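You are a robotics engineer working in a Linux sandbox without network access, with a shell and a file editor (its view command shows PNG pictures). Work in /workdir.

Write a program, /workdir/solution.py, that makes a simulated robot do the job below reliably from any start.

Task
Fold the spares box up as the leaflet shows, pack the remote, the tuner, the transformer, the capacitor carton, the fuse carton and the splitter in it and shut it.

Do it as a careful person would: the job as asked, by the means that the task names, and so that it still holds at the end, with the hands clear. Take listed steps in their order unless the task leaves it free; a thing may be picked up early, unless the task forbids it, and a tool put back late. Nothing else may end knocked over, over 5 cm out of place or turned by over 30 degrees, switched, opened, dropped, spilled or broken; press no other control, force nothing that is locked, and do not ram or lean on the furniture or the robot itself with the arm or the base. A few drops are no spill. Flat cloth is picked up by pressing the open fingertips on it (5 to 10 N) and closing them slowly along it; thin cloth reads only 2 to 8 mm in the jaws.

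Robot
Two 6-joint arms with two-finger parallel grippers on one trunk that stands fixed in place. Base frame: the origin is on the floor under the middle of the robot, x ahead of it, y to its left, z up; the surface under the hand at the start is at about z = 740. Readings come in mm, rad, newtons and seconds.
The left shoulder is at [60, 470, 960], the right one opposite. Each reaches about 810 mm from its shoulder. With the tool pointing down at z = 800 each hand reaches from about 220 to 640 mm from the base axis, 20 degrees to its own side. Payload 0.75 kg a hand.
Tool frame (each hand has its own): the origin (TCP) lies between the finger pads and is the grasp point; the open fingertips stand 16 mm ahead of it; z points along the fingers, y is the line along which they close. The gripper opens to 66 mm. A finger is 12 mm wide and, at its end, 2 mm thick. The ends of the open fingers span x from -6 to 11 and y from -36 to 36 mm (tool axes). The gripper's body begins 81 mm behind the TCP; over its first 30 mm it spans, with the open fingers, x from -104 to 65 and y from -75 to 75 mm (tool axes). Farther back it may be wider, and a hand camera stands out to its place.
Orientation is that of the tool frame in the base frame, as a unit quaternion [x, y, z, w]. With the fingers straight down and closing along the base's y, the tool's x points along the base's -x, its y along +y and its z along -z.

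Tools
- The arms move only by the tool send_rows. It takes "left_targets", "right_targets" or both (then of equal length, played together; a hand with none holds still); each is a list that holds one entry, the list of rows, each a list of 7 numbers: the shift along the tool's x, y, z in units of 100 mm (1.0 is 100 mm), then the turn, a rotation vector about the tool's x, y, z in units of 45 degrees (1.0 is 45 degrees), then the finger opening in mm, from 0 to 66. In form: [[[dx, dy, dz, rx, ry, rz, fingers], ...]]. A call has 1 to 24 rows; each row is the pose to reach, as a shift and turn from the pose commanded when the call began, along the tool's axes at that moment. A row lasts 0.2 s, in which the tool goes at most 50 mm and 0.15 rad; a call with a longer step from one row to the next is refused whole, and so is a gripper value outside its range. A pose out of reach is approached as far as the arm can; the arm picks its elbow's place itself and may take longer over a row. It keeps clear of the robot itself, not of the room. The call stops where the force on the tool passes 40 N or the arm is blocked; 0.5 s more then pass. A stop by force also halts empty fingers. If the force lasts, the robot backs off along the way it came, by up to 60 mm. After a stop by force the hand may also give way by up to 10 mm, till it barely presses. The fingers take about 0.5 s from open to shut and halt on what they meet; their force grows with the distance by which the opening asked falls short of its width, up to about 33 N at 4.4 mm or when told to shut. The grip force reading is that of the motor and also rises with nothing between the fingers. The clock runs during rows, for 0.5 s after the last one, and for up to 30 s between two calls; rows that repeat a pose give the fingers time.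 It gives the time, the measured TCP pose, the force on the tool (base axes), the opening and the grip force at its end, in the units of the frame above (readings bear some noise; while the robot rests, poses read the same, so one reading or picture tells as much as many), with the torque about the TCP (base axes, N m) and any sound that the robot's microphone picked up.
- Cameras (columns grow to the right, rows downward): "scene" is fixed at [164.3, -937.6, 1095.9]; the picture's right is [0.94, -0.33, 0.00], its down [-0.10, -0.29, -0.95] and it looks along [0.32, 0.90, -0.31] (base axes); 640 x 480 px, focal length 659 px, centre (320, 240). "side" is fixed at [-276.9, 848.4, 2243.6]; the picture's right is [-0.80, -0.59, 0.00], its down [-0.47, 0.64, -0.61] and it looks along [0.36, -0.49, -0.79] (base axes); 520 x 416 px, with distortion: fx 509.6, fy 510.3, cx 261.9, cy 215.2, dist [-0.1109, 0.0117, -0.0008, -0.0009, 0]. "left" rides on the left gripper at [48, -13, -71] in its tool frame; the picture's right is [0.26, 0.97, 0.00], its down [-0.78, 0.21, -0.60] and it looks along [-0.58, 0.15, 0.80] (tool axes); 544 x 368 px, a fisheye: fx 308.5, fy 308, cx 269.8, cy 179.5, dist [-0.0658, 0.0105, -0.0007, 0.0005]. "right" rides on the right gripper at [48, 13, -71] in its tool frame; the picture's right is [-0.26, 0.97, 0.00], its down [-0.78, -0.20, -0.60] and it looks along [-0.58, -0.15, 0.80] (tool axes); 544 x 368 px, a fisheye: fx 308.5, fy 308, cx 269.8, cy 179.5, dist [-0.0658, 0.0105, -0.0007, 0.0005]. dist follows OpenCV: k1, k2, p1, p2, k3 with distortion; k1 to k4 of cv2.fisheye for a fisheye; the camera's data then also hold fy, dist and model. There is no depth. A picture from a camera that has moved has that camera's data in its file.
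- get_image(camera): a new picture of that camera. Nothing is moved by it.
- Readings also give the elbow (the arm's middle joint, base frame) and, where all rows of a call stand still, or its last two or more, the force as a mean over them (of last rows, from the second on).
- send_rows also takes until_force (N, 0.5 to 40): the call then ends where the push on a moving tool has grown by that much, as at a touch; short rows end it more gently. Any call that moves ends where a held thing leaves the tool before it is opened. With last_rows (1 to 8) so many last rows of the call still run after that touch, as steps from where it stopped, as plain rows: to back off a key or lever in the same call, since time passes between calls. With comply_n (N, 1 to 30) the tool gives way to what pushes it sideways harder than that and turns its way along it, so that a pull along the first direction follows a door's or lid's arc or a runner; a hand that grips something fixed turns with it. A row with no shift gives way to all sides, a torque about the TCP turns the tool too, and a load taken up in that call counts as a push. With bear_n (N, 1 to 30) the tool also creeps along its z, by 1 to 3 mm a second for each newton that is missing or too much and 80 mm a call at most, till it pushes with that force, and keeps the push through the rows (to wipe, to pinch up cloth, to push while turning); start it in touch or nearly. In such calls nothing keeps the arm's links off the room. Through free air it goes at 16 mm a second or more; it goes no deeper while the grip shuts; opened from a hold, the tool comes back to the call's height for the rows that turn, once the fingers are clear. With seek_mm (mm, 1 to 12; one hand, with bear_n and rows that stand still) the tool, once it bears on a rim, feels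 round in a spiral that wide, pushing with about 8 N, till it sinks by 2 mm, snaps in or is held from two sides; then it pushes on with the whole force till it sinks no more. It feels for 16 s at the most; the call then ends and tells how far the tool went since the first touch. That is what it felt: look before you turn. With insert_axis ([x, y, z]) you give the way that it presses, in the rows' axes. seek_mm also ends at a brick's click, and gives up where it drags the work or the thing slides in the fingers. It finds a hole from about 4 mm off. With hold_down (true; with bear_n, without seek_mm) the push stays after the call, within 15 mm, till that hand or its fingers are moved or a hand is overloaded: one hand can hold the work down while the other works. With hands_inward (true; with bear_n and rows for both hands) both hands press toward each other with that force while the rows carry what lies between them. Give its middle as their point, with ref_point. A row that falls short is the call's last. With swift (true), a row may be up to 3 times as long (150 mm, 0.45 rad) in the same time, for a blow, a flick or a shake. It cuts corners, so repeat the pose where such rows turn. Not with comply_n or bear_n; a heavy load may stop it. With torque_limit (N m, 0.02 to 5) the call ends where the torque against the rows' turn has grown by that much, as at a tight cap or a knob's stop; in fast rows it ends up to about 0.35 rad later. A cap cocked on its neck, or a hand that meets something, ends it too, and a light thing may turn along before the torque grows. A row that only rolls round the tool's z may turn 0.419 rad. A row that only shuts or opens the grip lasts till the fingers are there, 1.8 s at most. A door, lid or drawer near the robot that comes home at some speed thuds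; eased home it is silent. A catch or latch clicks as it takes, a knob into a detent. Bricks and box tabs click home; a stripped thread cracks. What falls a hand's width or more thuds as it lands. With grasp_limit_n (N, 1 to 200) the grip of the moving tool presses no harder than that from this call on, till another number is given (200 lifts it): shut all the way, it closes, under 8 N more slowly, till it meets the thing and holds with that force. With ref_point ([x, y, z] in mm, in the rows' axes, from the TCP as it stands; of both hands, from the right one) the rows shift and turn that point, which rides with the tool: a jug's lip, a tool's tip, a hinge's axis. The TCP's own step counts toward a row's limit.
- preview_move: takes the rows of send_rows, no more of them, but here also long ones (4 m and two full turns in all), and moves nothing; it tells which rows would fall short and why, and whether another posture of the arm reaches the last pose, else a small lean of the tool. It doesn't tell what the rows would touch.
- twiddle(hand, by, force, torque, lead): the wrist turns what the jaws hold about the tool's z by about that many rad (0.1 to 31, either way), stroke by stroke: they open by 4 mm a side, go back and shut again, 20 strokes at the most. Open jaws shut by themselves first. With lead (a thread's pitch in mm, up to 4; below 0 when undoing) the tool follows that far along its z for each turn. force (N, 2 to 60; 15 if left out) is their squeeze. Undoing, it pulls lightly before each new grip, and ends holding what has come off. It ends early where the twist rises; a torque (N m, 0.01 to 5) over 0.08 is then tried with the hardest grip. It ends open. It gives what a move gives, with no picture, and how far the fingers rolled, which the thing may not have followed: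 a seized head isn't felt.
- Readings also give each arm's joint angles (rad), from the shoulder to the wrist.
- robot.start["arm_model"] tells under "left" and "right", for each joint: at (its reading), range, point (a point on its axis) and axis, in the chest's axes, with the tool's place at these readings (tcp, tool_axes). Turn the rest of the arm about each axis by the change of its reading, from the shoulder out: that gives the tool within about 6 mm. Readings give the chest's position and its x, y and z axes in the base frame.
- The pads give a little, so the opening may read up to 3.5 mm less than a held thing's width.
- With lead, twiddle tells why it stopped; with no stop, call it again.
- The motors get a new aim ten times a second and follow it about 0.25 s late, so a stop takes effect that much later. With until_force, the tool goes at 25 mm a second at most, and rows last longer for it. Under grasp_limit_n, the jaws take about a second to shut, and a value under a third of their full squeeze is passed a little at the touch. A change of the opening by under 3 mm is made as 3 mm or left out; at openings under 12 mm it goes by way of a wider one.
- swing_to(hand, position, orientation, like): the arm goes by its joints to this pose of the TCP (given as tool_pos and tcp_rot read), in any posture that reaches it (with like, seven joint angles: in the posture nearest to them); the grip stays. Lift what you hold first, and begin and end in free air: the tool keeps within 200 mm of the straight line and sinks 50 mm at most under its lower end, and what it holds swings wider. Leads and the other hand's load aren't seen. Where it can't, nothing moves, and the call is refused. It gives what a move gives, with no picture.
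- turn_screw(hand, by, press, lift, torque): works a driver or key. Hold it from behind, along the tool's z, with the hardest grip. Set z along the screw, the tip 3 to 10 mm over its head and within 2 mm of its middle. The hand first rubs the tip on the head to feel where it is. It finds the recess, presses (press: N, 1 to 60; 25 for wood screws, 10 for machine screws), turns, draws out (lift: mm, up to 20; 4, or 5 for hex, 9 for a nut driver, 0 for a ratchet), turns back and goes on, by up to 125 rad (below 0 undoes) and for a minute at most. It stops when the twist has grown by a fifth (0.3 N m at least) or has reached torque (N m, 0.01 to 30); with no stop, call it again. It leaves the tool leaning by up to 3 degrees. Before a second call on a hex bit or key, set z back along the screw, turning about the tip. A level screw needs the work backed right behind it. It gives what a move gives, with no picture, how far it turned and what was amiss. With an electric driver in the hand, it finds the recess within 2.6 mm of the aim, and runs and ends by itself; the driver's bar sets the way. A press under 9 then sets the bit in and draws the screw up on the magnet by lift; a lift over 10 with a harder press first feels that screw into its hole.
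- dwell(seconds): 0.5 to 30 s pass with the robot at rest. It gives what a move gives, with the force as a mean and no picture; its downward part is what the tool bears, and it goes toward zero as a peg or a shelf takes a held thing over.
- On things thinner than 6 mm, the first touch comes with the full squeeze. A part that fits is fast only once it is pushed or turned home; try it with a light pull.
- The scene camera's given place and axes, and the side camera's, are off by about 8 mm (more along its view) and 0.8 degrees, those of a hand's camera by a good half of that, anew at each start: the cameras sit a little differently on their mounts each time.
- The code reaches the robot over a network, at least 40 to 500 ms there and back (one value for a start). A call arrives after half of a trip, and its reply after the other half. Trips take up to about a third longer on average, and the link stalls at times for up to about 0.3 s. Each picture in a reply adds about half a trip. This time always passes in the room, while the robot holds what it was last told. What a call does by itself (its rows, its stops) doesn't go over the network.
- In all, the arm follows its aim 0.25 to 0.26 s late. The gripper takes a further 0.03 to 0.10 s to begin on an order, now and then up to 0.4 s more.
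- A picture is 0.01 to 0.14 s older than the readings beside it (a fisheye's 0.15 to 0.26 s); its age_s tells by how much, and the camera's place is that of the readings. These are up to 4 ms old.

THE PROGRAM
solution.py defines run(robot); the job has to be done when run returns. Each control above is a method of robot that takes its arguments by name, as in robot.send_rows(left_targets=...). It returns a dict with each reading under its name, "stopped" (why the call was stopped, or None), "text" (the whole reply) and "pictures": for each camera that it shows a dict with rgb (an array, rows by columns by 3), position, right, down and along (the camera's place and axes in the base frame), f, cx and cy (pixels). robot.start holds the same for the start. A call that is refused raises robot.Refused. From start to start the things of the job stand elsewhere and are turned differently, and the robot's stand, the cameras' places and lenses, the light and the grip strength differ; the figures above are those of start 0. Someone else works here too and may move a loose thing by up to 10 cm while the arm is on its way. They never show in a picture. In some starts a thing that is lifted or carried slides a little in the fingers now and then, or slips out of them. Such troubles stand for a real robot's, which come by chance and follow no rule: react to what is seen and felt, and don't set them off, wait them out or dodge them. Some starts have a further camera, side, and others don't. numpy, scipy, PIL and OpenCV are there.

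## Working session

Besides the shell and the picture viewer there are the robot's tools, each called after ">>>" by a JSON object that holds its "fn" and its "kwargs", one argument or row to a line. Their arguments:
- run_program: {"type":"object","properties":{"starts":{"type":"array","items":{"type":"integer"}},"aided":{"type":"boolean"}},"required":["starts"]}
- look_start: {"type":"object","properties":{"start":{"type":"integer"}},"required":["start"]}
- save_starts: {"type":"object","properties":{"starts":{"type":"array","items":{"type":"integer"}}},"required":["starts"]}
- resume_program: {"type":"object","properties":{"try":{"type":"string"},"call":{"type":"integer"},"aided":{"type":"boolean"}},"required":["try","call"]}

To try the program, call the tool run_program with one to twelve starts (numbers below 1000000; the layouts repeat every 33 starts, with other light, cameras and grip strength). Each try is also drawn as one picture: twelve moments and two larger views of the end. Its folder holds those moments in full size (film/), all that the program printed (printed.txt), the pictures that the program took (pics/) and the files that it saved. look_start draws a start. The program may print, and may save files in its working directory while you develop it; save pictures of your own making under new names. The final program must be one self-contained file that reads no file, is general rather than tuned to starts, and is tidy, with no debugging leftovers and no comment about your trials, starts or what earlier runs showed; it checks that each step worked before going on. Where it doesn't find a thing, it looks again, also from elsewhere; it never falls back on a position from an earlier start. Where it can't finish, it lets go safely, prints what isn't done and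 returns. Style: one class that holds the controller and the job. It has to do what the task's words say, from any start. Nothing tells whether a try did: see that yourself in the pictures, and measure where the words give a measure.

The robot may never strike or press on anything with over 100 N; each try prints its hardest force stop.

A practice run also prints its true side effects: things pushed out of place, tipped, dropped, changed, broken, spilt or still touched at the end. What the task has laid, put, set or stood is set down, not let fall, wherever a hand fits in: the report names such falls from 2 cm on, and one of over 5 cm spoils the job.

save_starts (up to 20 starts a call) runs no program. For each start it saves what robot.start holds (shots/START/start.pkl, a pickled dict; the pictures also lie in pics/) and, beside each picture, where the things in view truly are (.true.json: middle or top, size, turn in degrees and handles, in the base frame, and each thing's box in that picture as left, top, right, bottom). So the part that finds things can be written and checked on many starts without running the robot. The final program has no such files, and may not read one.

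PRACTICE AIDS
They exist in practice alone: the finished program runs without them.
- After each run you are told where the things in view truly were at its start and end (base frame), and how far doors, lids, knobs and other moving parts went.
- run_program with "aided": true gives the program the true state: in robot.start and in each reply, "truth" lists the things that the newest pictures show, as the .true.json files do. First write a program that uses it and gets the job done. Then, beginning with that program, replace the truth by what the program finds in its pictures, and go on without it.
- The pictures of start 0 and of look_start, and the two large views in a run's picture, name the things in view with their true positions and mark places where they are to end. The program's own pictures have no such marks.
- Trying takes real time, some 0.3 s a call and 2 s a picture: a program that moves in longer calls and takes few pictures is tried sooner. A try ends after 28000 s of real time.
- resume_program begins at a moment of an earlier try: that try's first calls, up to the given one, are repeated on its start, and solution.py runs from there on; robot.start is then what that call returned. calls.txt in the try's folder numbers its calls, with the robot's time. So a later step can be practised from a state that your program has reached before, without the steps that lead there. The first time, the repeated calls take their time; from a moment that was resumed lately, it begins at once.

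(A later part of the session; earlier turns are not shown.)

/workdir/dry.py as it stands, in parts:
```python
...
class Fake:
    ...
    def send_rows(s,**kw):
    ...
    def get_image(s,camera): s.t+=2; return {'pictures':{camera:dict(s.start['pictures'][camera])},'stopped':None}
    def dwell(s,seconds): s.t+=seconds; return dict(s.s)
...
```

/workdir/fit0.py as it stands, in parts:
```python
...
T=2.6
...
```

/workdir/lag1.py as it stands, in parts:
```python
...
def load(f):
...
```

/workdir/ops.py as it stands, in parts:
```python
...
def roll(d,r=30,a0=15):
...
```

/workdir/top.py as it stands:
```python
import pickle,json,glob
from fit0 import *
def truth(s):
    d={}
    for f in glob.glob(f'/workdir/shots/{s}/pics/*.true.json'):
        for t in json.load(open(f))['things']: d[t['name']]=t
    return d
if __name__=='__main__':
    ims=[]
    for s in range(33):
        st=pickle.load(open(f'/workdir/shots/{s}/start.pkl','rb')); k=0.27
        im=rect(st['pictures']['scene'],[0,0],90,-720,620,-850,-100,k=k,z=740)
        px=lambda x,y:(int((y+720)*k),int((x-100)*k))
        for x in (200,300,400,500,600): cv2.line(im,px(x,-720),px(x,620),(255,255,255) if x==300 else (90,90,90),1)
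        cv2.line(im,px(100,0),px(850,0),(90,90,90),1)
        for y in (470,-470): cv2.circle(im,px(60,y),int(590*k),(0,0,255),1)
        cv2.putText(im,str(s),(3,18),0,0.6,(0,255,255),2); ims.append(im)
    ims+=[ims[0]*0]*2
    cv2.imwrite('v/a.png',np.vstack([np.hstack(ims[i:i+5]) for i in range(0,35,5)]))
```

```bash
mkdir -p /workdir/src && cd /workdir/src && cat > a_head.py <<'E'
"""Folds the spares box from its flat blank, packs the six spares in it and shuts it.

Lengths are in mm, forces in N, joint angles in rad and all other angles in degrees. The box frame has its origin on
the mat under the middle of the base, X across the box (away from the robot) and Y toward the lid.
"""
from collections import namedtuple

import cv2
import numpy as np
from scipy.spatial.transform import Rotation

X, Y, Z = np.eye(3)
TABLE = 740.0
SIDE = {'left': 1, 'right': -1}
OTHER = {'left': 'right', 'right': 'left'}


# ---------------------------------------------------------------- vectors and turns

def sin(angle):
    return np.sin(np.radians(angle))


def cos(angle):
    return np.cos(np.radians(angle))


def unit(v):
    return v / (np.linalg.norm(v, axis=-1, keepdims=True) + 1e-12)


def turned(rotvec):
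    return cv2.Rodrigues(np.asarray(rotvec, float))[0]


def rot(axis, angle):
    return turned(axis * np.radians(angle))


def rotvec(matrix):
    return Rotation.from_matrix(matrix).as_rotvec()


def axes(z, y):
    """Tool axes with the fingers along z, closing along y."""
    z = unit(z)
    y = unit(y - z * (y @ z))
    return np.c_[np.cross(y, z), y, z]


def down(hand, heading=0, inward=0, ahead=0):
    """Tool axes with the fingers down. The camera looks ahead at heading 0 and toward the other arm at 90; the
    fingers lean toward the other arm by inward and away from the robot by ahead."""
    return rot(Y, -ahead) @ rot(X, -SIDE[hand] * inward) @ rot(Z, -SIDE[hand] * heading) @ rot(Y, 180)


# ---------------------------------------------------------------- arms

UPPER_ARM, FOREARM, HAND, CRANK = np.hypot(300, 60), 300.0, 199.6, np.arctan2(60, 300)
JOINT_LOW = np.array([-3.05, -1.81, 0.25, -3.05, -1.83, -3.05])
JOINT_HIGH = np.array([3.05, 1.22, 3.1, 3.05, 2.19, 3.05])
STIFFNESS = np.array([92, 300, 190, 55, 100, 15]) * 1e3
# Expected errors of an arm: joint zeros, shift and tilt of its foot, shift and tilt of its camera.
ARM_SPREAD = np.repeat([0.02, 0.01, 0.01, 0.05, 0.05, 0.05, 6, 0.006, 3, 0.005], [1] * 6 + [3] * 4)
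TIP, TIP_OUTER, TIP_INNER = (4.4, 0, 16), (9.3, 0, 16), (-0.5, 0, 16)

# A waypoint: the tool point `at` is at p with axes R and the given opening, and pushes with `push`.
Way = namedtuple('Way', 'p R grip push at', defaults=(66, np.zeros(3), np.zeros(3)))


def shoulder(hand):
    return np.array([60, 470 * SIDE[hand], 960.0])


def forward(hand, q):
    """Place and axes of the tool, and a point on and the direction of each joint's axis."""
    s = -SIDE[hand]
    swing = turned(Z * s * q[0])
    fore = swing @ turned(Y * (q[1] + q[2]))
    twist = fore @ turned(Z * s * q[3])
    R = twist @ turned(Y * q[4]) @ turned(Z * s * q[5])
    elbow = shoulder(hand) + swing @ turned(Y * (q[1] + CRANK))[:, 2] * UPPER_ARM
    wrist = elbow + fore[:, 2] * FOREARM
    pivots = np.array([shoulder(hand)] * 2 + [elbow] + [wrist] * 3)
    return wrist + R[:, 2] * HAND, R, pivots, np.array(
        [s * Z, swing[:, 1], swing[:, 1], s * fore[:, 2], twist[:, 1], s * R[:, 2]])


def inverse(hand, p, R):
    """Joint angles for a tool pose, or None where it is out of reach."""
    s = -SIDE[hand]
    w = p - R[:, 2] * HAND - shoulder(hand)
    bend = (w @ w - UPPER_ARM ** 2 - FOREARM ** 2) / (2 * UPPER_ARM * FOREARM)
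    if abs(bend) > 1:
        return None
    swing, bend = np.arctan2(w[1], w[0]), np.arccos(bend)
    lift = np.arctan2(np.hypot(*w[:2]), w[2]) - np.arctan2(FOREARM * np.sin(bend), UPPER_ARM + FOREARM * np.cos(bend))
    M = (turned(Z * swing) @ turned(Y * (lift + bend))).T @ R
    q = np.array([s * swing, lift - CRANK, bend + CRANK, s * np.arctan2(M[1, 2], M[0, 2]),
                  np.arccos(np.clip(M[2, 2], -1, 1)), s * np.arctan2(M[2, 1], -M[2, 0])])
    return q if (q > JOINT_LOW).all() and (q < JOINT_HIGH).all() else None


def lead(hand, q, sense, push):
    """How far the joints' aims must lead q against gravity, friction (in the sense of motion) and a push."""
    p, _, pivots, directions = forward(hand, q)
    upper, fore, tool = np.diff([*pivots[1:4], p], axis=0) @ np.cross(directions[1], Z) / 300
    load1, load2 = upper + 0.65 * fore + 0.2 * tool, fore + 0.3 * tool
    sag = np.array([0, 18.8 * load1, 5.5 * load2, 0, 8.6 * tool, 0])
    friction = np.array([4.0, 2.6 + 8.0 * abs(load1), 4.0 + 3.8 * abs(load2), 2.6, 1.2, 5.0])
    return (friction * sense - sag) / 1e3 + np.cross(directions, p - pivots) @ push / STIFFNESS


def true_pose(hand, q, errors):
    p, R = forward(hand, q + errors[:6])[:2]
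    tilt = turned(errors[9:12])
    return shoulder(hand) + errors[6:9] + tilt @ (p - shoulder(hand)), tilt @ R


def project(view, points, eye, R):
    """Pixels of points in a hand's fisheye camera."""
    local = (points - eye) @ R
    radius = np.hypot(local[..., 0], local[..., 1]) + 1e-9
    t = np.arctan2(radius, local[..., 2])
    scale = t * np.polyval([*view.lens['dist'][::-1], 1], np.minimum(t * t, 2)) / radius
    return local[..., :2] * scale[..., None] * [view.lens['f'], view.lens['fy']] + [view.lens['cx'], view.lens['cy']]


def pick(image, pixels, smooth=False):
    """Values of an image at pixels, 0 outside it."""
    grid = np.float32(pixels if pixels.ndim == 3 else pixels[None])
    values = cv2.remap(image, grid, None, cv2.INTER_LINEAR if smooth else cv2.INTER_NEAREST)
    return values if pixels.ndim == 3 else values[0]


# A picture with the joint angles it was taken at, its colours relative to the mat's and what each pixel shows.
View = namedtuple('View', 'hand q lens rgb tint edge kind')
UNSEEN, MAT, CARDBOARD, THING = range(4)


# ---------------------------------------------------------------- the box

CARD = 2.6
NAME = {-1: 'near', 1: 'far'}


def mirrored(corners):
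    return corners + [(-x, y) for x, y in corners[::-1]]


def panels():
    """Each panel of the flat blank: parent, direction away from its hinge, the hinge's distance and the outline."""
    table = {
        'base': (None, Y, 0, mirrored([(116.5, -91.6), (116.5, 91.6)])),
        'front wall': ('base', -Y, 91.6, mirrored([(117.5, -91.6), (117.5, -139.7)])),
        'wall top': ('front wall', -Y, 139.7, mirrored([(114.2, -139.7), (114, -146.3)])),
        'inner wall': ('wall top', -Y, 146.3, mirrored(
            [(114, -146.3), (111.2, -191.2), (82.3, -191.2), (80.7, -194.2), (49, -194.2), (47.3, -191.2)])),
        'back wall': ('base', Y, 91.6, mirrored([(116.8, 91.6), (116.8, 139.6)])),
        'lid': ('back wall', Y, 139.6, mirrored([(112.5, 139.6), (112.5, 312.5)])),
        'flap': ('lid', Y, 312.5, mirrored([(107.7, 312.5), (96.3, 352.3)]))}
    for sx, name in NAME.items():
        for part, parent, away, hinge, corners in (
                ('side', 'base', sx * X, 116.5, [(116.5, -88.3), (164.5, -88.3), (164.5, 88.3), (116.5, 88.3)]),
                ('front ear', name + ' side', -Y, 88.3,
                 [(120, -88.3), (120, -147.2), (152.7, -147.2), (162.7, -127.3), (162.7, -88.3)]),
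                ('back ear', name + ' side', Y, 88.3,
                 [(119.5, 88.3), (119.5, 144.2), (153, 144.2), (162.7, 124.3), (162.7, 88.3)]),
                ('wing', 'lid', sx * X, 112, [(112.5, 145.7), (119, 147.3), (128.3, 152.7), (136.3, 161.7),
                                              (144.7, 175), (152.3, 190), (152.3, 290.3), (112.5, 306)])):
            table[f'{name} {part}'] = (parent, away, hinge, [(sx * x, y) for x, y in corners])
    return table


def rim_points():
    """Points round all panels of the flat blank: place, outward normal, panel, and whether clear of a corner."""
    rows = []
    for panel, (*_, corners) in enumerate(PANELS.values()):
        corners = np.c_[corners, np.full(len(corners), CARD / 2)]
        sense = np.sign(cv2.contourArea(np.float32(corners[:, :2]), True))
        for a, b in zip(corners, np.roll(corners, -1, 0)):
            for k, p in enumerate(np.linspace(a, b, int(np.linalg.norm(b - a) / 5) + 1, endpoint=False)):
                rows.append((p, sense * np.cross(unit(b - a), Z), panel, k > 0))
    return map(np.array, zip(*rows))


PANELS = panels()
RIM, RIM_NORMAL, RIM_PANEL, RIM_PLAIN = rim_points()
# The state: both arms' errors, the box's x, y and turn, and the angle of each hinge.
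ARM = {'left': slice(0, 18), 'right': slice(18, 36)}
POSE = slice(36, 39)
HINGE = {name: 39 + k for k, name in enumerate(list(PANELS)[1:])}
STATE_SIZE = 39 + len(HINGE)


def folded_rim(state):
    """The rim's points in the base frame, with their outward normals and their panels' normals."""
    x, y, turn = state[POSE]
    frames = {'base': (rot(Z, turn), np.array([x, y, TABLE]))}
    for name, index in HINGE.items():
        parent, away, distance, _ = PANELS[name]
        R, origin = frames[parent]
        hinge, fold = away * distance + Z * CARD / 2, rot(np.cross(away, Z), state[index])
        frames[name] = R @ fold, origin + R @ (hinge - fold @ hinge)
    R, origin = (np.array(column)[RIM_PANEL] for column in zip(*frames.values()))
    return np.einsum('nij,nj->ni', R, RIM) + origin, np.einsum('nij,nj->ni', R, RIM_NORMAL), R[:, :, 2]


E
cat > b_motion.py <<'E'
# Looks for the first survey: x, distance from the middle, z, and heading, inward and ahead as in down().
SURVEY = [(330, 200, 1000, 0, 10, -10), (310, 150, 930, -30, 40, 0), (490, 470, 1010, -75, 35, 15),
          (430, 460, 1050, -15, 15, -15), (280, 500, 1010, 50, -20, -15), (490, 490, 1040, 115, -20, 0),
          (400, 210, 920, 165, -15, 20), (450, -10, 900, 105, 40, -5), (310, 130, 890, 20, -5, -5)]


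class Job:
    """The controller of both arms, what they have seen, and the job."""

    def __init__(self, robot):
        self.robot = robot
        self.state = np.zeros(STATE_SIZE)
        self.state[POSE] = 390, -100, 0
        self.read(robot.start)
        self.aim, self.command, self.sense, self.mount, self.fingers = {}, {}, {}, {}, {}
        for hand in SIDE:
            p, R = self.reading[hand]
            lens = robot.start['pictures'][hand]
            self.mount[hand] = (R.T @ (lens['position'] - p),
                                turned(rotvec(R.T @ np.c_[lens['right'], lens['down'], lens['along']])))
            self.sense[hand] = np.zeros(6)
            self.command[hand] = p + [2, 0, 9], down(hand)
            self.aim[hand] = Way(p, R)

    # ------------------------------------------------------------ moving

    def read(self, reply):
        self.reply = reply
        self.joints = {hand: np.delete(reply[hand + '_joint angles'], 2) for hand in SIDE}
        self.reading = {hand: (np.array(reply[hand + '_tool_pos']),
                               Rotation.from_quat(reply[hand + '_tcp_rot']).as_matrix()) for hand in SIDE}

    def wait(self, seconds):
        self.read(self.robot.dwell(seconds=seconds))

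    def pose(self, hand):
        return true_pose(hand, self.joints[hand], self.state[ARM[hand]])

    def solve(self, hand, way):
        """Joint readings at which the hand truly is at the waypoint, or None where it is out of reach."""
        errors = self.state[ARM[hand]]
        tilt = turned(errors[9:12]).T
        p = shoulder(hand) + tilt @ (way.p - way.R @ way.at - shoulder(hand) - errors[6:9])
        q = inverse(hand, p, tilt @ way.R)
        return None if q is None else q - errors[:6]

    def joints_for(self, hand, way):
        q = self.solve(hand, way)
        if q is None:
            raise RuntimeError(f'the {hand} hand cannot reach {way.p.round()}')
        return q

    def samples(self, paths, speed, turn):
        """The waypoints of both hands, cut into steps of one row: for each row, hand -> waypoint."""
        rows = [{hand: self.aim[hand] for hand in paths}]
        for i in range(max(map(len, paths.values()))):
            legs = {}
            for hand, path in paths.items():
                a, b = rows[-1][hand], path[min(i, len(path) - 1)]
                legs[hand] = a._replace(p=a.p + a.R @ np.subtract(b.at, a.at)), b, rotvec(a.R.T @ b.R)
            count = max(max(np.linalg.norm(b.p - a.p) / speed, np.degrees(np.linalg.norm(spin)) / turn)
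                        for a, b, spin in legs.values())
            for u in np.linspace(0, 1, int(count) + 2)[1:]:
                rows.append({hand: b._replace(p=a.p + (b.p - a.p) * u, R=a.R @ turned(spin * u),
                                              push=a.push + (b.push - a.push) * u)
                             for hand, (a, b, spin) in legs.items()})
        return rows[1:]

    def commands(self, rows):
        """For each row, hand -> pose to command, waypoint and the joints' lead; too long steps are split."""
        last = {hand: (self.command[hand], self.joints_for(hand, self.aim[hand])) for hand in rows[0]}
        for row in rows:
            legs = {}
            for hand, way in row.items():
                (p0, R0), q0 = last[hand]
                q = self.joints_for(hand, way)
                self.sense[hand] = np.clip(self.sense[hand] + (q - q0) / 0.001, -1, 1)
                ahead = lead(hand, q, self.sense[hand], way.push)
                p, R = forward(hand, q + ahead)[:2]
                legs[hand], last[hand] = (p0, R0, p - p0, rotvec(R0.T @ R), ahead), ((p, R), q)
            count = max(max(np.linalg.norm(leg[2]) / 48, np.linalg.norm(leg[3]) / 0.145) for leg in legs.values())
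            for u in np.linspace(0, 1, int(count) + 2)[1:]:
                yield {hand: ((p0 + shift * u, R0 @ turned(spin * u)), row[hand], ahead)
                       for hand, (p0, R0, shift, spin, ahead) in legs.items()}

    def move(self, paths, speed=25, turn=6.5, hold=0, trim=False):
        """Plays hand -> waypoint(s) together at up to speed and turn per row, then stays for hold rows.
        With trim the hands end in free air, and what they are off by is made up for from then on."""
        paths = {hand: path if isinstance(path, list) else [path] for hand, path in paths.items()}
        rows = self.samples(paths, speed, turn)
        rows = list(self.commands(rows + rows[-1:] * hold))
        for first in range(0, len(rows), 24):
            batch, targets = rows[first:first + 24], {}
            for hand in paths:
                p0, R0 = self.command[hand]
                targets[hand + '_targets'] = [[
                    np.r_[R0.T @ (p - p0) / 100, rotvec(R0.T @ R) / (np.pi / 4), way.grip].tolist()
                    for (p, R), way, _ in (row[hand] for row in batch)]]
            self.read(self.robot.send_rows(**targets))
            for hand in paths:
                self.command[hand], self.aim[hand], ahead = batch[-1][hand]
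                if self.reply['stopped'] or any(key.startswith(hand + ' hand out of reach') for key in self.reply):
                    self.command[hand] = self.reading[hand]
                    self.aim[hand] = Way(*self.pose(hand), self.aim[hand].grip)
                elif trim and first + 24 >= len(rows):
                    self.command[hand] = forward(hand, self.joints[hand] + ahead)[:2]
            if self.reply['stopped']:
                raise RuntimeError(self.reply['stopped'])

    def travel(self, goals, speed=42, **options):
        """Goes through free air: the tool on a straight line, turning as it does when the joints go straight."""
        ends = {hand: [self.joints_for(hand, way) for way in (self.aim[hand], goal)] for hand, goal in goals.items()}
        shares = np.linspace(0, 1, int(max(abs(b - a).max() for a, b in ends.values()) / 0.12) + 2)[1:-1]
        paths = {}
        for hand, (a, b) in ends.items():
            errors, paths[hand] = self.state[ARM[hand]], []
            first, last = true_pose(hand, a, errors)[0], true_pose(hand, b, errors)[0]
            for u in shares:
                swung = Way(*true_pose(hand, a + (b - a) * u, errors), goals[hand].grip)
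                straight = swung._replace(p=first + (last - first) * u)
                q = self.solve(hand, straight)
                paths[hand].append(straight if q is not None and q[4] > 0.25 else swung)
            paths[hand].append(goals[hand])
        self.move(paths, speed, 8, **options)

    def rest(self, *hands):
        self.travel({hand: Way(np.array([330, 400 * SIDE[hand], 1030.0]), down(hand, 20)) for hand in hands})

E
cat > c_vision.py <<'E'
    # ------------------------------------------------------------ seeing the box

    def snap(self, hand):
        return self.robot.get_image(camera=hand)['pictures'][hand]

    def view(self, hand, q, picture):
        """Sorts a picture's pixels by their colour relative to the mat's."""
        rgb = cv2.GaussianBlur(np.float32(picture['rgb']), (0, 0), 0.7)
        logs = np.log(cv2.GaussianBlur(rgb, (0, 0), 0.7) + 8)
        tint = logs[..., ::2] - logs[..., 1:2]
        greenish = (np.linalg.norm(tint - [-0.21, -0.11], axis=2) < 0.12) & (rgb[..., 1] > 60)
        mat = np.median(tint[greenish], axis=0) if greenish.sum() > 500 else np.array([-0.21, -0.11])
        tint -= mat
        kind = np.full(tint.shape[:2], THING, np.uint8)
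        kind[(np.linalg.norm(tint, axis=2) < 0.11) & (rgb[..., 1] > 25)] = MAT
        kind[(tint[..., 0] > 0.14) & (tint[..., 0] < 0.55) & (tint[..., 1] < -0.04) & (tint[..., 1] > -0.35)
             & (rgb[..., 0] > 45)] = CARDBOARD
        kind[self.fingers[hand]] = UNSEEN
        return View(hand, q, picture, rgb, tint, rgb[..., 0] - 0.6 * rgb[..., 1], kind)

    def camera(self, view, state=None):
        errors = (self.state if state is None else state)[ARM[view.hand]]
        p, R = true_pose(view.hand, view.q, errors)
        place, mount = self.mount[view.hand]
        return p + R @ (place + errors[12:15]), R @ turned(errors[15:]) @ mount

    def outline(self, view):
        """The rim's points that should stand out against the mat: index, offset to the face in sight, pixel and
        outward direction in the picture."""
        camera = self.camera(view)
        middle, outward, normal = folded_rim(self.state)
        face = np.sign(((camera[0] - middle) * normal).sum(1))[:, None] * CARD / 2
        points = middle + face * normal
        pixels = project(view, points, *camera)
        along = unit(project(view, points + np.cross(outward, normal), *camera) - pixels)
        across = project(view, points + outward, *camera) - pixels
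        across = unit(across - along * (across * along).sum(1, keepdims=True))
        covered = np.zeros_like(view.kind)
        for panel in range(len(PANELS)):
            cv2.fillPoly(covered, [np.int32(pixels[RIM_PANEL == panel] * 4)], 1, shift=2)
        index = np.flatnonzero(RIM_PLAIN & (pick(view.kind, pixels) != UNSEEN) & (pick(covered, pixels - 3 * across) > 0)
                               & (pick(covered, pixels + 2 * across) + pick(covered, pixels + 4 * across) == 0))
        return index, face[index], pixels[index], across[index]

    def edges(self, view, reach):
        """As outline(), with the pixels moved by up to reach to where card meets mat in the picture."""
        index, face, pixels, across = self.outline(view)
        if not len(index):
            return index, face, pixels, across
        steps = np.arange(-reach - 4, reach + 4.1, 0.5)
        scan = pixels[:, None] + across[:, None] * steps[:, None]
        edge, kind = pick(view.edge, scan, smooth=True), pick(view.kind, scan)
        drop = (edge[:, 7:-9] - edge[:, 9:-7]) * (kind[:, 3:-13] == CARDBOARD) * (kind[:, 16:] == MAT)
        best = drop[:, 1:-1].argmax(1)
        a, b, c = (drop[np.arange(len(index)), best + k] for k in range(3))
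        good = (b > 4) & (np.minimum(a, c) > 0) & (b >= np.maximum(a, c))
        offset = steps[best + 9] + 0.25 * (a - c) / np.minimum(a - 2 * b + c, -1e-6)
        return index[good], face[good], (pixels + across * offset[:, None])[good], across[good]

    def misses(self, state, views, found):
        middle, _, normal = folded_rim(state)
        return np.concatenate([
            ((project(view, middle[index] + face * normal[index], *self.camera(view, state)) - pixels) * across).sum(1)
            for view, (index, face, pixels, across) in zip(views, found)])

    def fit(self, views, spread, reaches):
        """Adjusts the state, each entry within about its spread, till the box's outline lies on the pictures' edges.
        Gives the share of the outline that is found in its place."""
        prior, free = self.state.copy(), np.flatnonzero(spread)
        for reach in reaches:
            found = [self.edges(view, reach) for view in views]
            for _ in range(2):
                miss = self.misses(self.state, views, found)
                slopes = np.array([self.misses(self.state + step, views, found) - miss
                                   for step in np.diag(spread)[free] / 1e3]) * 1e3
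                weighted = slopes / (1 + (4 * miss / reach) ** 2) / (reach / 2) ** 2
                self.state[free] -= spread[free] * np.linalg.solve(
                    weighted @ slopes.T + np.eye(len(free)), weighted @ miss + (self.state - prior)[free] / spread[free])
        return (abs(miss) < 1.5).sum() / (1 + sum(len(self.outline(view)[0]) for view in views))

    def search(self, views, width, turn):
        """Moves the box's model, by up to width and turn, to where it has most card inside and mat outside."""
        middle, outward, _ = (column[RIM_PLAIN][::6] for column in folded_rim(self.state))
        origin, shifts = np.r_[self.state[POSE][:2], 0], np.arange(-width, width + 1, 10)
        shifts = np.stack(np.meshgrid(shifts, shifts, [0]), -1).reshape(-1, 1, 3)
        turns = np.arange(-turn, turn + 1, 4)
        scores = np.zeros((len(turns), len(shifts)))
        for view in views:
            evidence = np.float32(view.kind == CARDBOARD) - (view.kind == MAT)
            for score, angle in zip(scores, turns):
                for sign in (1, -1):
                    points = (middle - sign * 10 * outward - origin) @ rot(Z, angle).T + origin + shifts
                    score += sign * pick(evidence, project(view, points, *self.camera(view))).sum(1)
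        i, k = np.unravel_index(scores.argmax(), scores.shape)
        self.state[POSE] += *shifts[k, 0, :2], turns[i]

    def survey(self):
        """Looks at the mat from all round with each hand."""
        views = []
        self.rest(*SIDE)
        for hand in SIDE:
            shots = []
            for x, y, z, *lean in SURVEY:
                self.travel({hand: Way(np.array([x, y * SIDE[hand], z], float), down(hand, *lean))}, hold=1)
                self.wait(0.5)
                shots.append((self.joints[hand], self.snap(hand)))
            self.rest(hand)
            dark = np.percentile([picture['rgb'].max(2) for _, picture in shots], 70, axis=0) < 75
            self.fingers[hand] = cv2.dilate(np.uint8(dark), np.ones((9, 9))) > 0
            views += [self.view(hand, *shot) for shot in shots]
        return views

    def calibrate(self, views):
        """Finds the flat blank and, from its outline, the errors of both arms and their cameras."""
        spread = np.r_[ARM_SPREAD, ARM_SPREAD, 50, 50, 15, np.zeros(len(HINGE))]
        self.search(views[::len(SURVEY)], 200, 48)
        share = self.fit(views, spread, (60, 40, 25, 15, 8, 5, 3, 3))
        for hand in SIDE:
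            self.aim[hand] = Way(*true_pose(hand, inverse(hand, *self.aim[hand][:2]), self.state[ARM[hand]]))
        return share

E
cd /workdir && cat > build <<'E'
#!/bin/bash
cd /workdir; cat src/[a-z]_*.py > job.py
E
chmod +x build; ./build; cat > t_cal.py <<'E'
from job import *
import pickle,time,sys
from top import truth
np.set_printoptions(precision=1,suppress=True,linewidth=200)
C=pickle.load(open('cams.pkl','rb')); rng=np.random.default_rng(0)
class Rb: pass
for s in (0,9,20):
    r=Rb(); r.start=pickle.load(open(f'shots/{s}/start.pkl','rb')); j=Job(r); V={}
    for h in SIDE:
        cs=[c for k,c,p,R in C[s] if k==h]; j.fingers[h]=cv2.dilate(np.uint8(np.percentile([c['rgb'].max(2) for c in cs],70,axis=0)<75),np.ones((9,9)))>0
        V[h]=[j.view(h,c['q'][h],c) for c in cs]
    j.state[POSE]=*truth(s)['spares box']['centre'][:2],truth(s)['spares box']['yaw']
    t=time.time(); sp=np.r_[ARM_SPREAD,ARM_SPREAD,50,50,15,np.zeros(14)]; f=j.fit(V['left']+V['right'],sp,(60,40,25,15,8,5,3,3)); print(s,f,time.time()-t,j.state[POSE],j.state[12:15],j.state[30:33]); ref=j.state.copy()
    def tips(st):
        o=[]
        for h in SIDE:
            for t in [(390,-50,755,90,35),(250,0,755,90,20),(520,0,755,90,38),(390,130,755,0,0),(390,30,755,0,0),(300,400,755,0,0),(550,400,755,60,0),(390,200,850,90,55)]:
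                p,R=true_pose(h,inverse(h,np.array([t[0],t[1]*SIDE[h],t[2]],float),down(h,*t[3:])),st[ARM[h]]); o.append(rot(Z,-st[38])@(p+R[:,2]*16-[*st[36:38],740]))
        return np.array(o)
    for k in range(3):
        j=Job(r); vs=sum([[V[h][i] for i in rng.choice(len(V[h]),9,False)] for h in SIDE],[]); t=time.time(); f=j.calibrate(vs)
        print('  ',round(f,2),'%.1fs'%(time.time()-t),j.state[POSE],np.linalg.norm(tips(j.state)-tips(ref),axis=1))
E
python3 t_cal.py
```

```text
0 0.7486308190191685 15.142385005950928 [389.2 -50.9  -6.2] [-0.2  4.8 -0.9] [-4.1  0.3  4.5]
   0.8 7.5s [389.7 -49.9  -6.1] [1.2 1.  1.3 1.3 1.2 1.3 1.2 1.3 1.4 1.5 1.3 1.2 1.2 1.1 1.4 1. ]
   0.74 7.8s [389.7 -49.1  -6.1] [0.5 0.4 0.6 0.3 0.5 0.8 0.8 0.6 0.4 0.5 0.3 0.3 0.4 0.3 0.4 0.3]
   0.73 7.8s [389.5 -49.8  -6.2] [1.8 1.7 1.5 1.4 1.3 2.1 1.1 1.7 0.7 0.6 0.7 0.6 0.7 0.5 0.6 0.7]
9 0.871063377524193 16.971240520477295 [488.5  -3.8  -5.4] [3.  1.5 2.6] [ 1.1 -4.7  3.5]
   0.88 7.5s [487.8  -2.7  -5.3] [1.  0.9 1.3 1.1 0.9 1.9 1.6 1.3 1.4 1.4 1.5 1.2 1.3 0.9 0.8 1.3]
   0.87 7.7s [489.1  -3.4  -5.4] [0.9 1.6 0.5 0.9 0.8 0.7 1.1 0.5 1.6 1.6 1.6 1.4 1.5 1.6 1.5 1.2]
   0.89 7.8s [489.7  -5.7  -5.5] [1.5 1.2 2.1 1.1 1.7 1.3 1.9 1.3 0.8 0.7 1.  0.8 0.8 1.2 1.3 1.2]
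20 0.6757496578325246 15.063261032104492 [ 394.2 -115.6   -2.3] [ 2.2 -5.1  1.2] [-0.2 -2.9 -0.5]
   0.65 8.1s [ 394.3 -116.    -2.5] [0.8 0.5 1.2 0.8 0.8 1.  1.4 1.1 1.5 2.1 0.8 1.4 1.2 1.6 0.8 1.3]
   0.66 7.9s [ 395.  -115.3   -2.3] [0.5 0.2 0.8 0.4 0.5 0.3 1.1 0.5 1.3 1.2 1.5 1.1 1.2 0.9 1.1 1.4]
   0.68 7.3s [ 394.  -116.2   -2.4] [0.5 0.8 0.6 0.7 0.6 1.1 0.9 0.9 1.6 1.7 1.7 1.4 1.5 1.1 1.7 0.9]
```

```bash
cd /workdir
cat > wrap.py <<'E'
"""development wrapper: logs calls, truth and pictures; keeps the state for resuming"""
import sys,os,pickle,re; sys.path.insert(0,'/workdir')
from job import *
import job
np.set_printoptions(precision=1,suppress=True,linewidth=250)
TN={'front wall':'fW','wall top':'Wt','inner wall':'iW','back wall':'bW','lid':'lid','flap':'flap'}
def tname(n): return 'spares box '+n.replace('near','left').replace('far','right').replace('wing','lid wing').replace('flap','lid flap')
def short(n): return TN.get(n) or ''.join(w[0] for w in n.split())
class Tap:
    def __init__(s,r,d): s.r,s.d,s.start,s.Refused=r,d,r.start,r.Refused
    def __getattr__(s,name):
        def f(**kw):
            r=getattr(s.r,name)(**kw); s.d.n+=1; s.d.note(r)
            odd=[k+': '+str(r[k])[:110] for k in r if k not in s.start and not re.search('mean force|allow a turn|stops so|taken',k)]
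            if odd or r['stopped']: s.d.say('!!',(r['stopped'] or '')[:110],*odd)
            return r
        return f
class Dev(Job):
    def __init__(s,robot):
        s.f=open('log.txt','w'); s.n=0; s.truth={}; s.fresh={}; s.shots=[]; s.off=None; s.note(robot.start); s.t0=dict(s.truth)
        super().__init__(Tap(robot,s))
    def resume(s,run):
        t=s.robot.start['time_s']; fs=[f for f in os.listdir(run) if f.startswith('st_')]
        f=min(fs,key=lambda f:abs(float(f.split('_')[2][:-4])-t)); s.__dict__.update(pickle.load(open(run+'/'+f,'rb'))); s.say('resumed',f,t); s.read(s.robot.start)
    def keep(s,tag=''):
        d={k:v for k,v in s.__dict__.items() if k not in('f','robot','shots','reply')}
        pickle.dump(d,open('st_%d_%.1f.pkl'%(s.n,s.reply['time_s']),'wb')); s.say('KEPT',tag)
    def note(s,r):
        if 'truth' in r: s.fresh={t['name']:t for t in r['truth']}; s.truth.update(s.fresh)
    def say(s,*a): print(s.n,*a,file=s.f,flush=True)
    def snap(s,hand):
        c=super().snap(hand); s.shots.append(dict(n=s.n,hand=hand,q=s.joints[hand].copy(),c=c,truth=dict(s.fresh),state=s.state.copy(),tag=getattr(s,'tag',''))); return c
    def save(s): pickle.dump(dict(shots=s.shots,start=s.robot.start,t0=s.t0,state=s.state,fingers=s.fingers,off=s.off),open('log.pkl','wb'))
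    def tie(s):
        t=s.truth['spares box']; s.off=(s.state[38]-t['yaw'],np.array(t['centre'][:2]),s.state[36:38].copy())
    def ours(s,t): a,c,o=s.off; return np.r_[rot(Z,a)[:2,:2]@(np.array(t['centre'][:2])-c)+o,t['yaw']+a]
E
cat > solution.py <<'E'
import sys; sys.path.insert(0,'/workdir')
from wrap import *
NAMES=['remote','transformer','tuner','capacitor carton','fuse carton','splitter']
def run(robot):
    d=Dev(robot)
    try:
        V=d.survey(); f=d.calibrate(V) if hasattr(robot,'swing_to') else 0; d.tie(); d.say('share',f,d.state[POSE],d.truth['spares box']); d.keep('survey')
        for k in NAMES:
            t=d.truth[k]; x,y,yaw=d.ours(t); h='left' if y>0 else 'right'; yaw=(yaw+(90 if t['size'][0]<t['size'][1] else 0)+90)%180-90; d.tag=k
            for lean in (0,10,20,30):
                R=rot(unit(np.cross([x,y,0]-shoulder(h)*[1,1,0],Z)),lean)@rot(Z,yaw)@down(h); w=Way(np.array([x,y,755.]),R,at=np.array([-25,0,135.]))
                if d.solve(h,w) is not None: break
            d.travel({h:w},hold=1); d.wait(.5); d.snap(h)
        d.rest(*SIDE)
    finally: d.save()
E
cat > dryrun.py <<'E'
# kinematic dry run with a perfect robot: reach, limits, row sizes, clearance of platform and table
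import pickle,sys,os,importlib
from job import *
from top import truth
BODY=np.array([[4,35,16],[4,-35,16],[0,75,-81],[0,-75,-81],[-104,0,-81],[65,0,-81],[130,0,-140],[0,0,-200]],float)
class Fake:
    Refused=RuntimeError
    def __init__(s,n):
        s.start=pickle.load(open(f'/workdir/shots/{n}/start.pkl','rb')); s.start['truth']=list(truth(n).values()); s.s=dict(s.start); del s.s['truth']
        s.c={h:(np.array(s.s[h+'_tool_pos'])+[2,0,9],down(h)) for h in SIDE}; s.t=0; s.trace=[]
    def send_rows(s,**kw):
        n=0
        for h in SIDE:
            if h+'_targets' in kw:
                p0,R0=s.c[h]; pp,Rp=p0,R0; n=len(kw[h+'_targets'][0])
                for r in kw[h+'_targets'][0]:
                    p,R=p0+R0@r[:3]*100,R0@turned(np.array(r[3:6])*np.pi/4)
                    assert np.linalg.norm(p-pp)<50 and np.linalg.norm(rotvec(Rp.T@R))<.15,'step'; pp,Rp=p,R; s.trace.append((s.t,h,p,R,inverse(h,p,R)))
                s.c[h]=(p,R); q=inverse(h,p,R); q=q-lead(h,q,np.zeros(6),np.zeros(3)); p,R=forward(h,q)[:2]
                s.s[h+'_tool_pos']=p; s.s[h+'_tcp_rot']=Rotation.from_matrix(R).as_quat(); s.s[h+'_joint angles']=np.insert(q,2,0)
        s.t+=n*.2+1; s.s['time_s']=s.t
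        return dict(s.s)
    def get_image(s,camera): s.t+=2; return {'pictures':{camera:dict(s.start['pictures'][camera])},'stopped':None}
    def dwell(s,seconds): s.t+=seconds; return dict(s.s)
if __name__=='__main__':
    np.set_printoptions(precision=2,suppress=True); os.chdir('/tmp'); import solution
    for n in map(int,sys.argv[1].split(',')):
        f=Fake(n); solution.run(f); B=np.array([p+BODY@R.T for t,h,p,R,q in f.trace]); Q=np.array([x[4] for x in f.trace])
        print(n,'s: %d'%f.t,'q4 min %.2f'%Q[:,4].min(),'zmin %d'%B[...,2].min(),'platform %d'%np.maximum(B[...,0]-178,B[...,2]-833).min(),'x-leaf %d'%(B[...,0]-(B[...,2]-740)*.55)[B[...,2]<1010].max(),'z beyond 400: %d'%B[...,2][B[...,1]>400].min())
E
python3 dryrun.py 2,3,8,12,15,26,29,30
```

```text
2 s: 158 q4 min 0.70 zmin 874 platform 99 x-leaf 470 z beyond 400: 944
3 s: 158 q4 min 0.70 zmin 875 platform 42 x-leaf 593 z beyond 400: 950
8 s: 157 q4 min 0.70 zmin 874 platform 41 x-leaf 573 z beyond 400: 939
12 s: 166 q4 min 0.70 zmin 873 platform 40 x-leaf 581 z beyond 400: 935
15 s: 163 q4 min 0.70 zmin 873 platform 45 x-leaf 553 z beyond 400: 914
26 s: 159 q4 min 0.70 zmin 878 platform 110 x-leaf 559 z beyond 400: 961
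29 s: 160 q4 min 0.70 zmin 875 platform 42 x-leaf 467 z beyond 400: 955
30 s: 157 q4 min 0.70 zmin 874 platform 53 x-leaf 399 z beyond 400: 874
```

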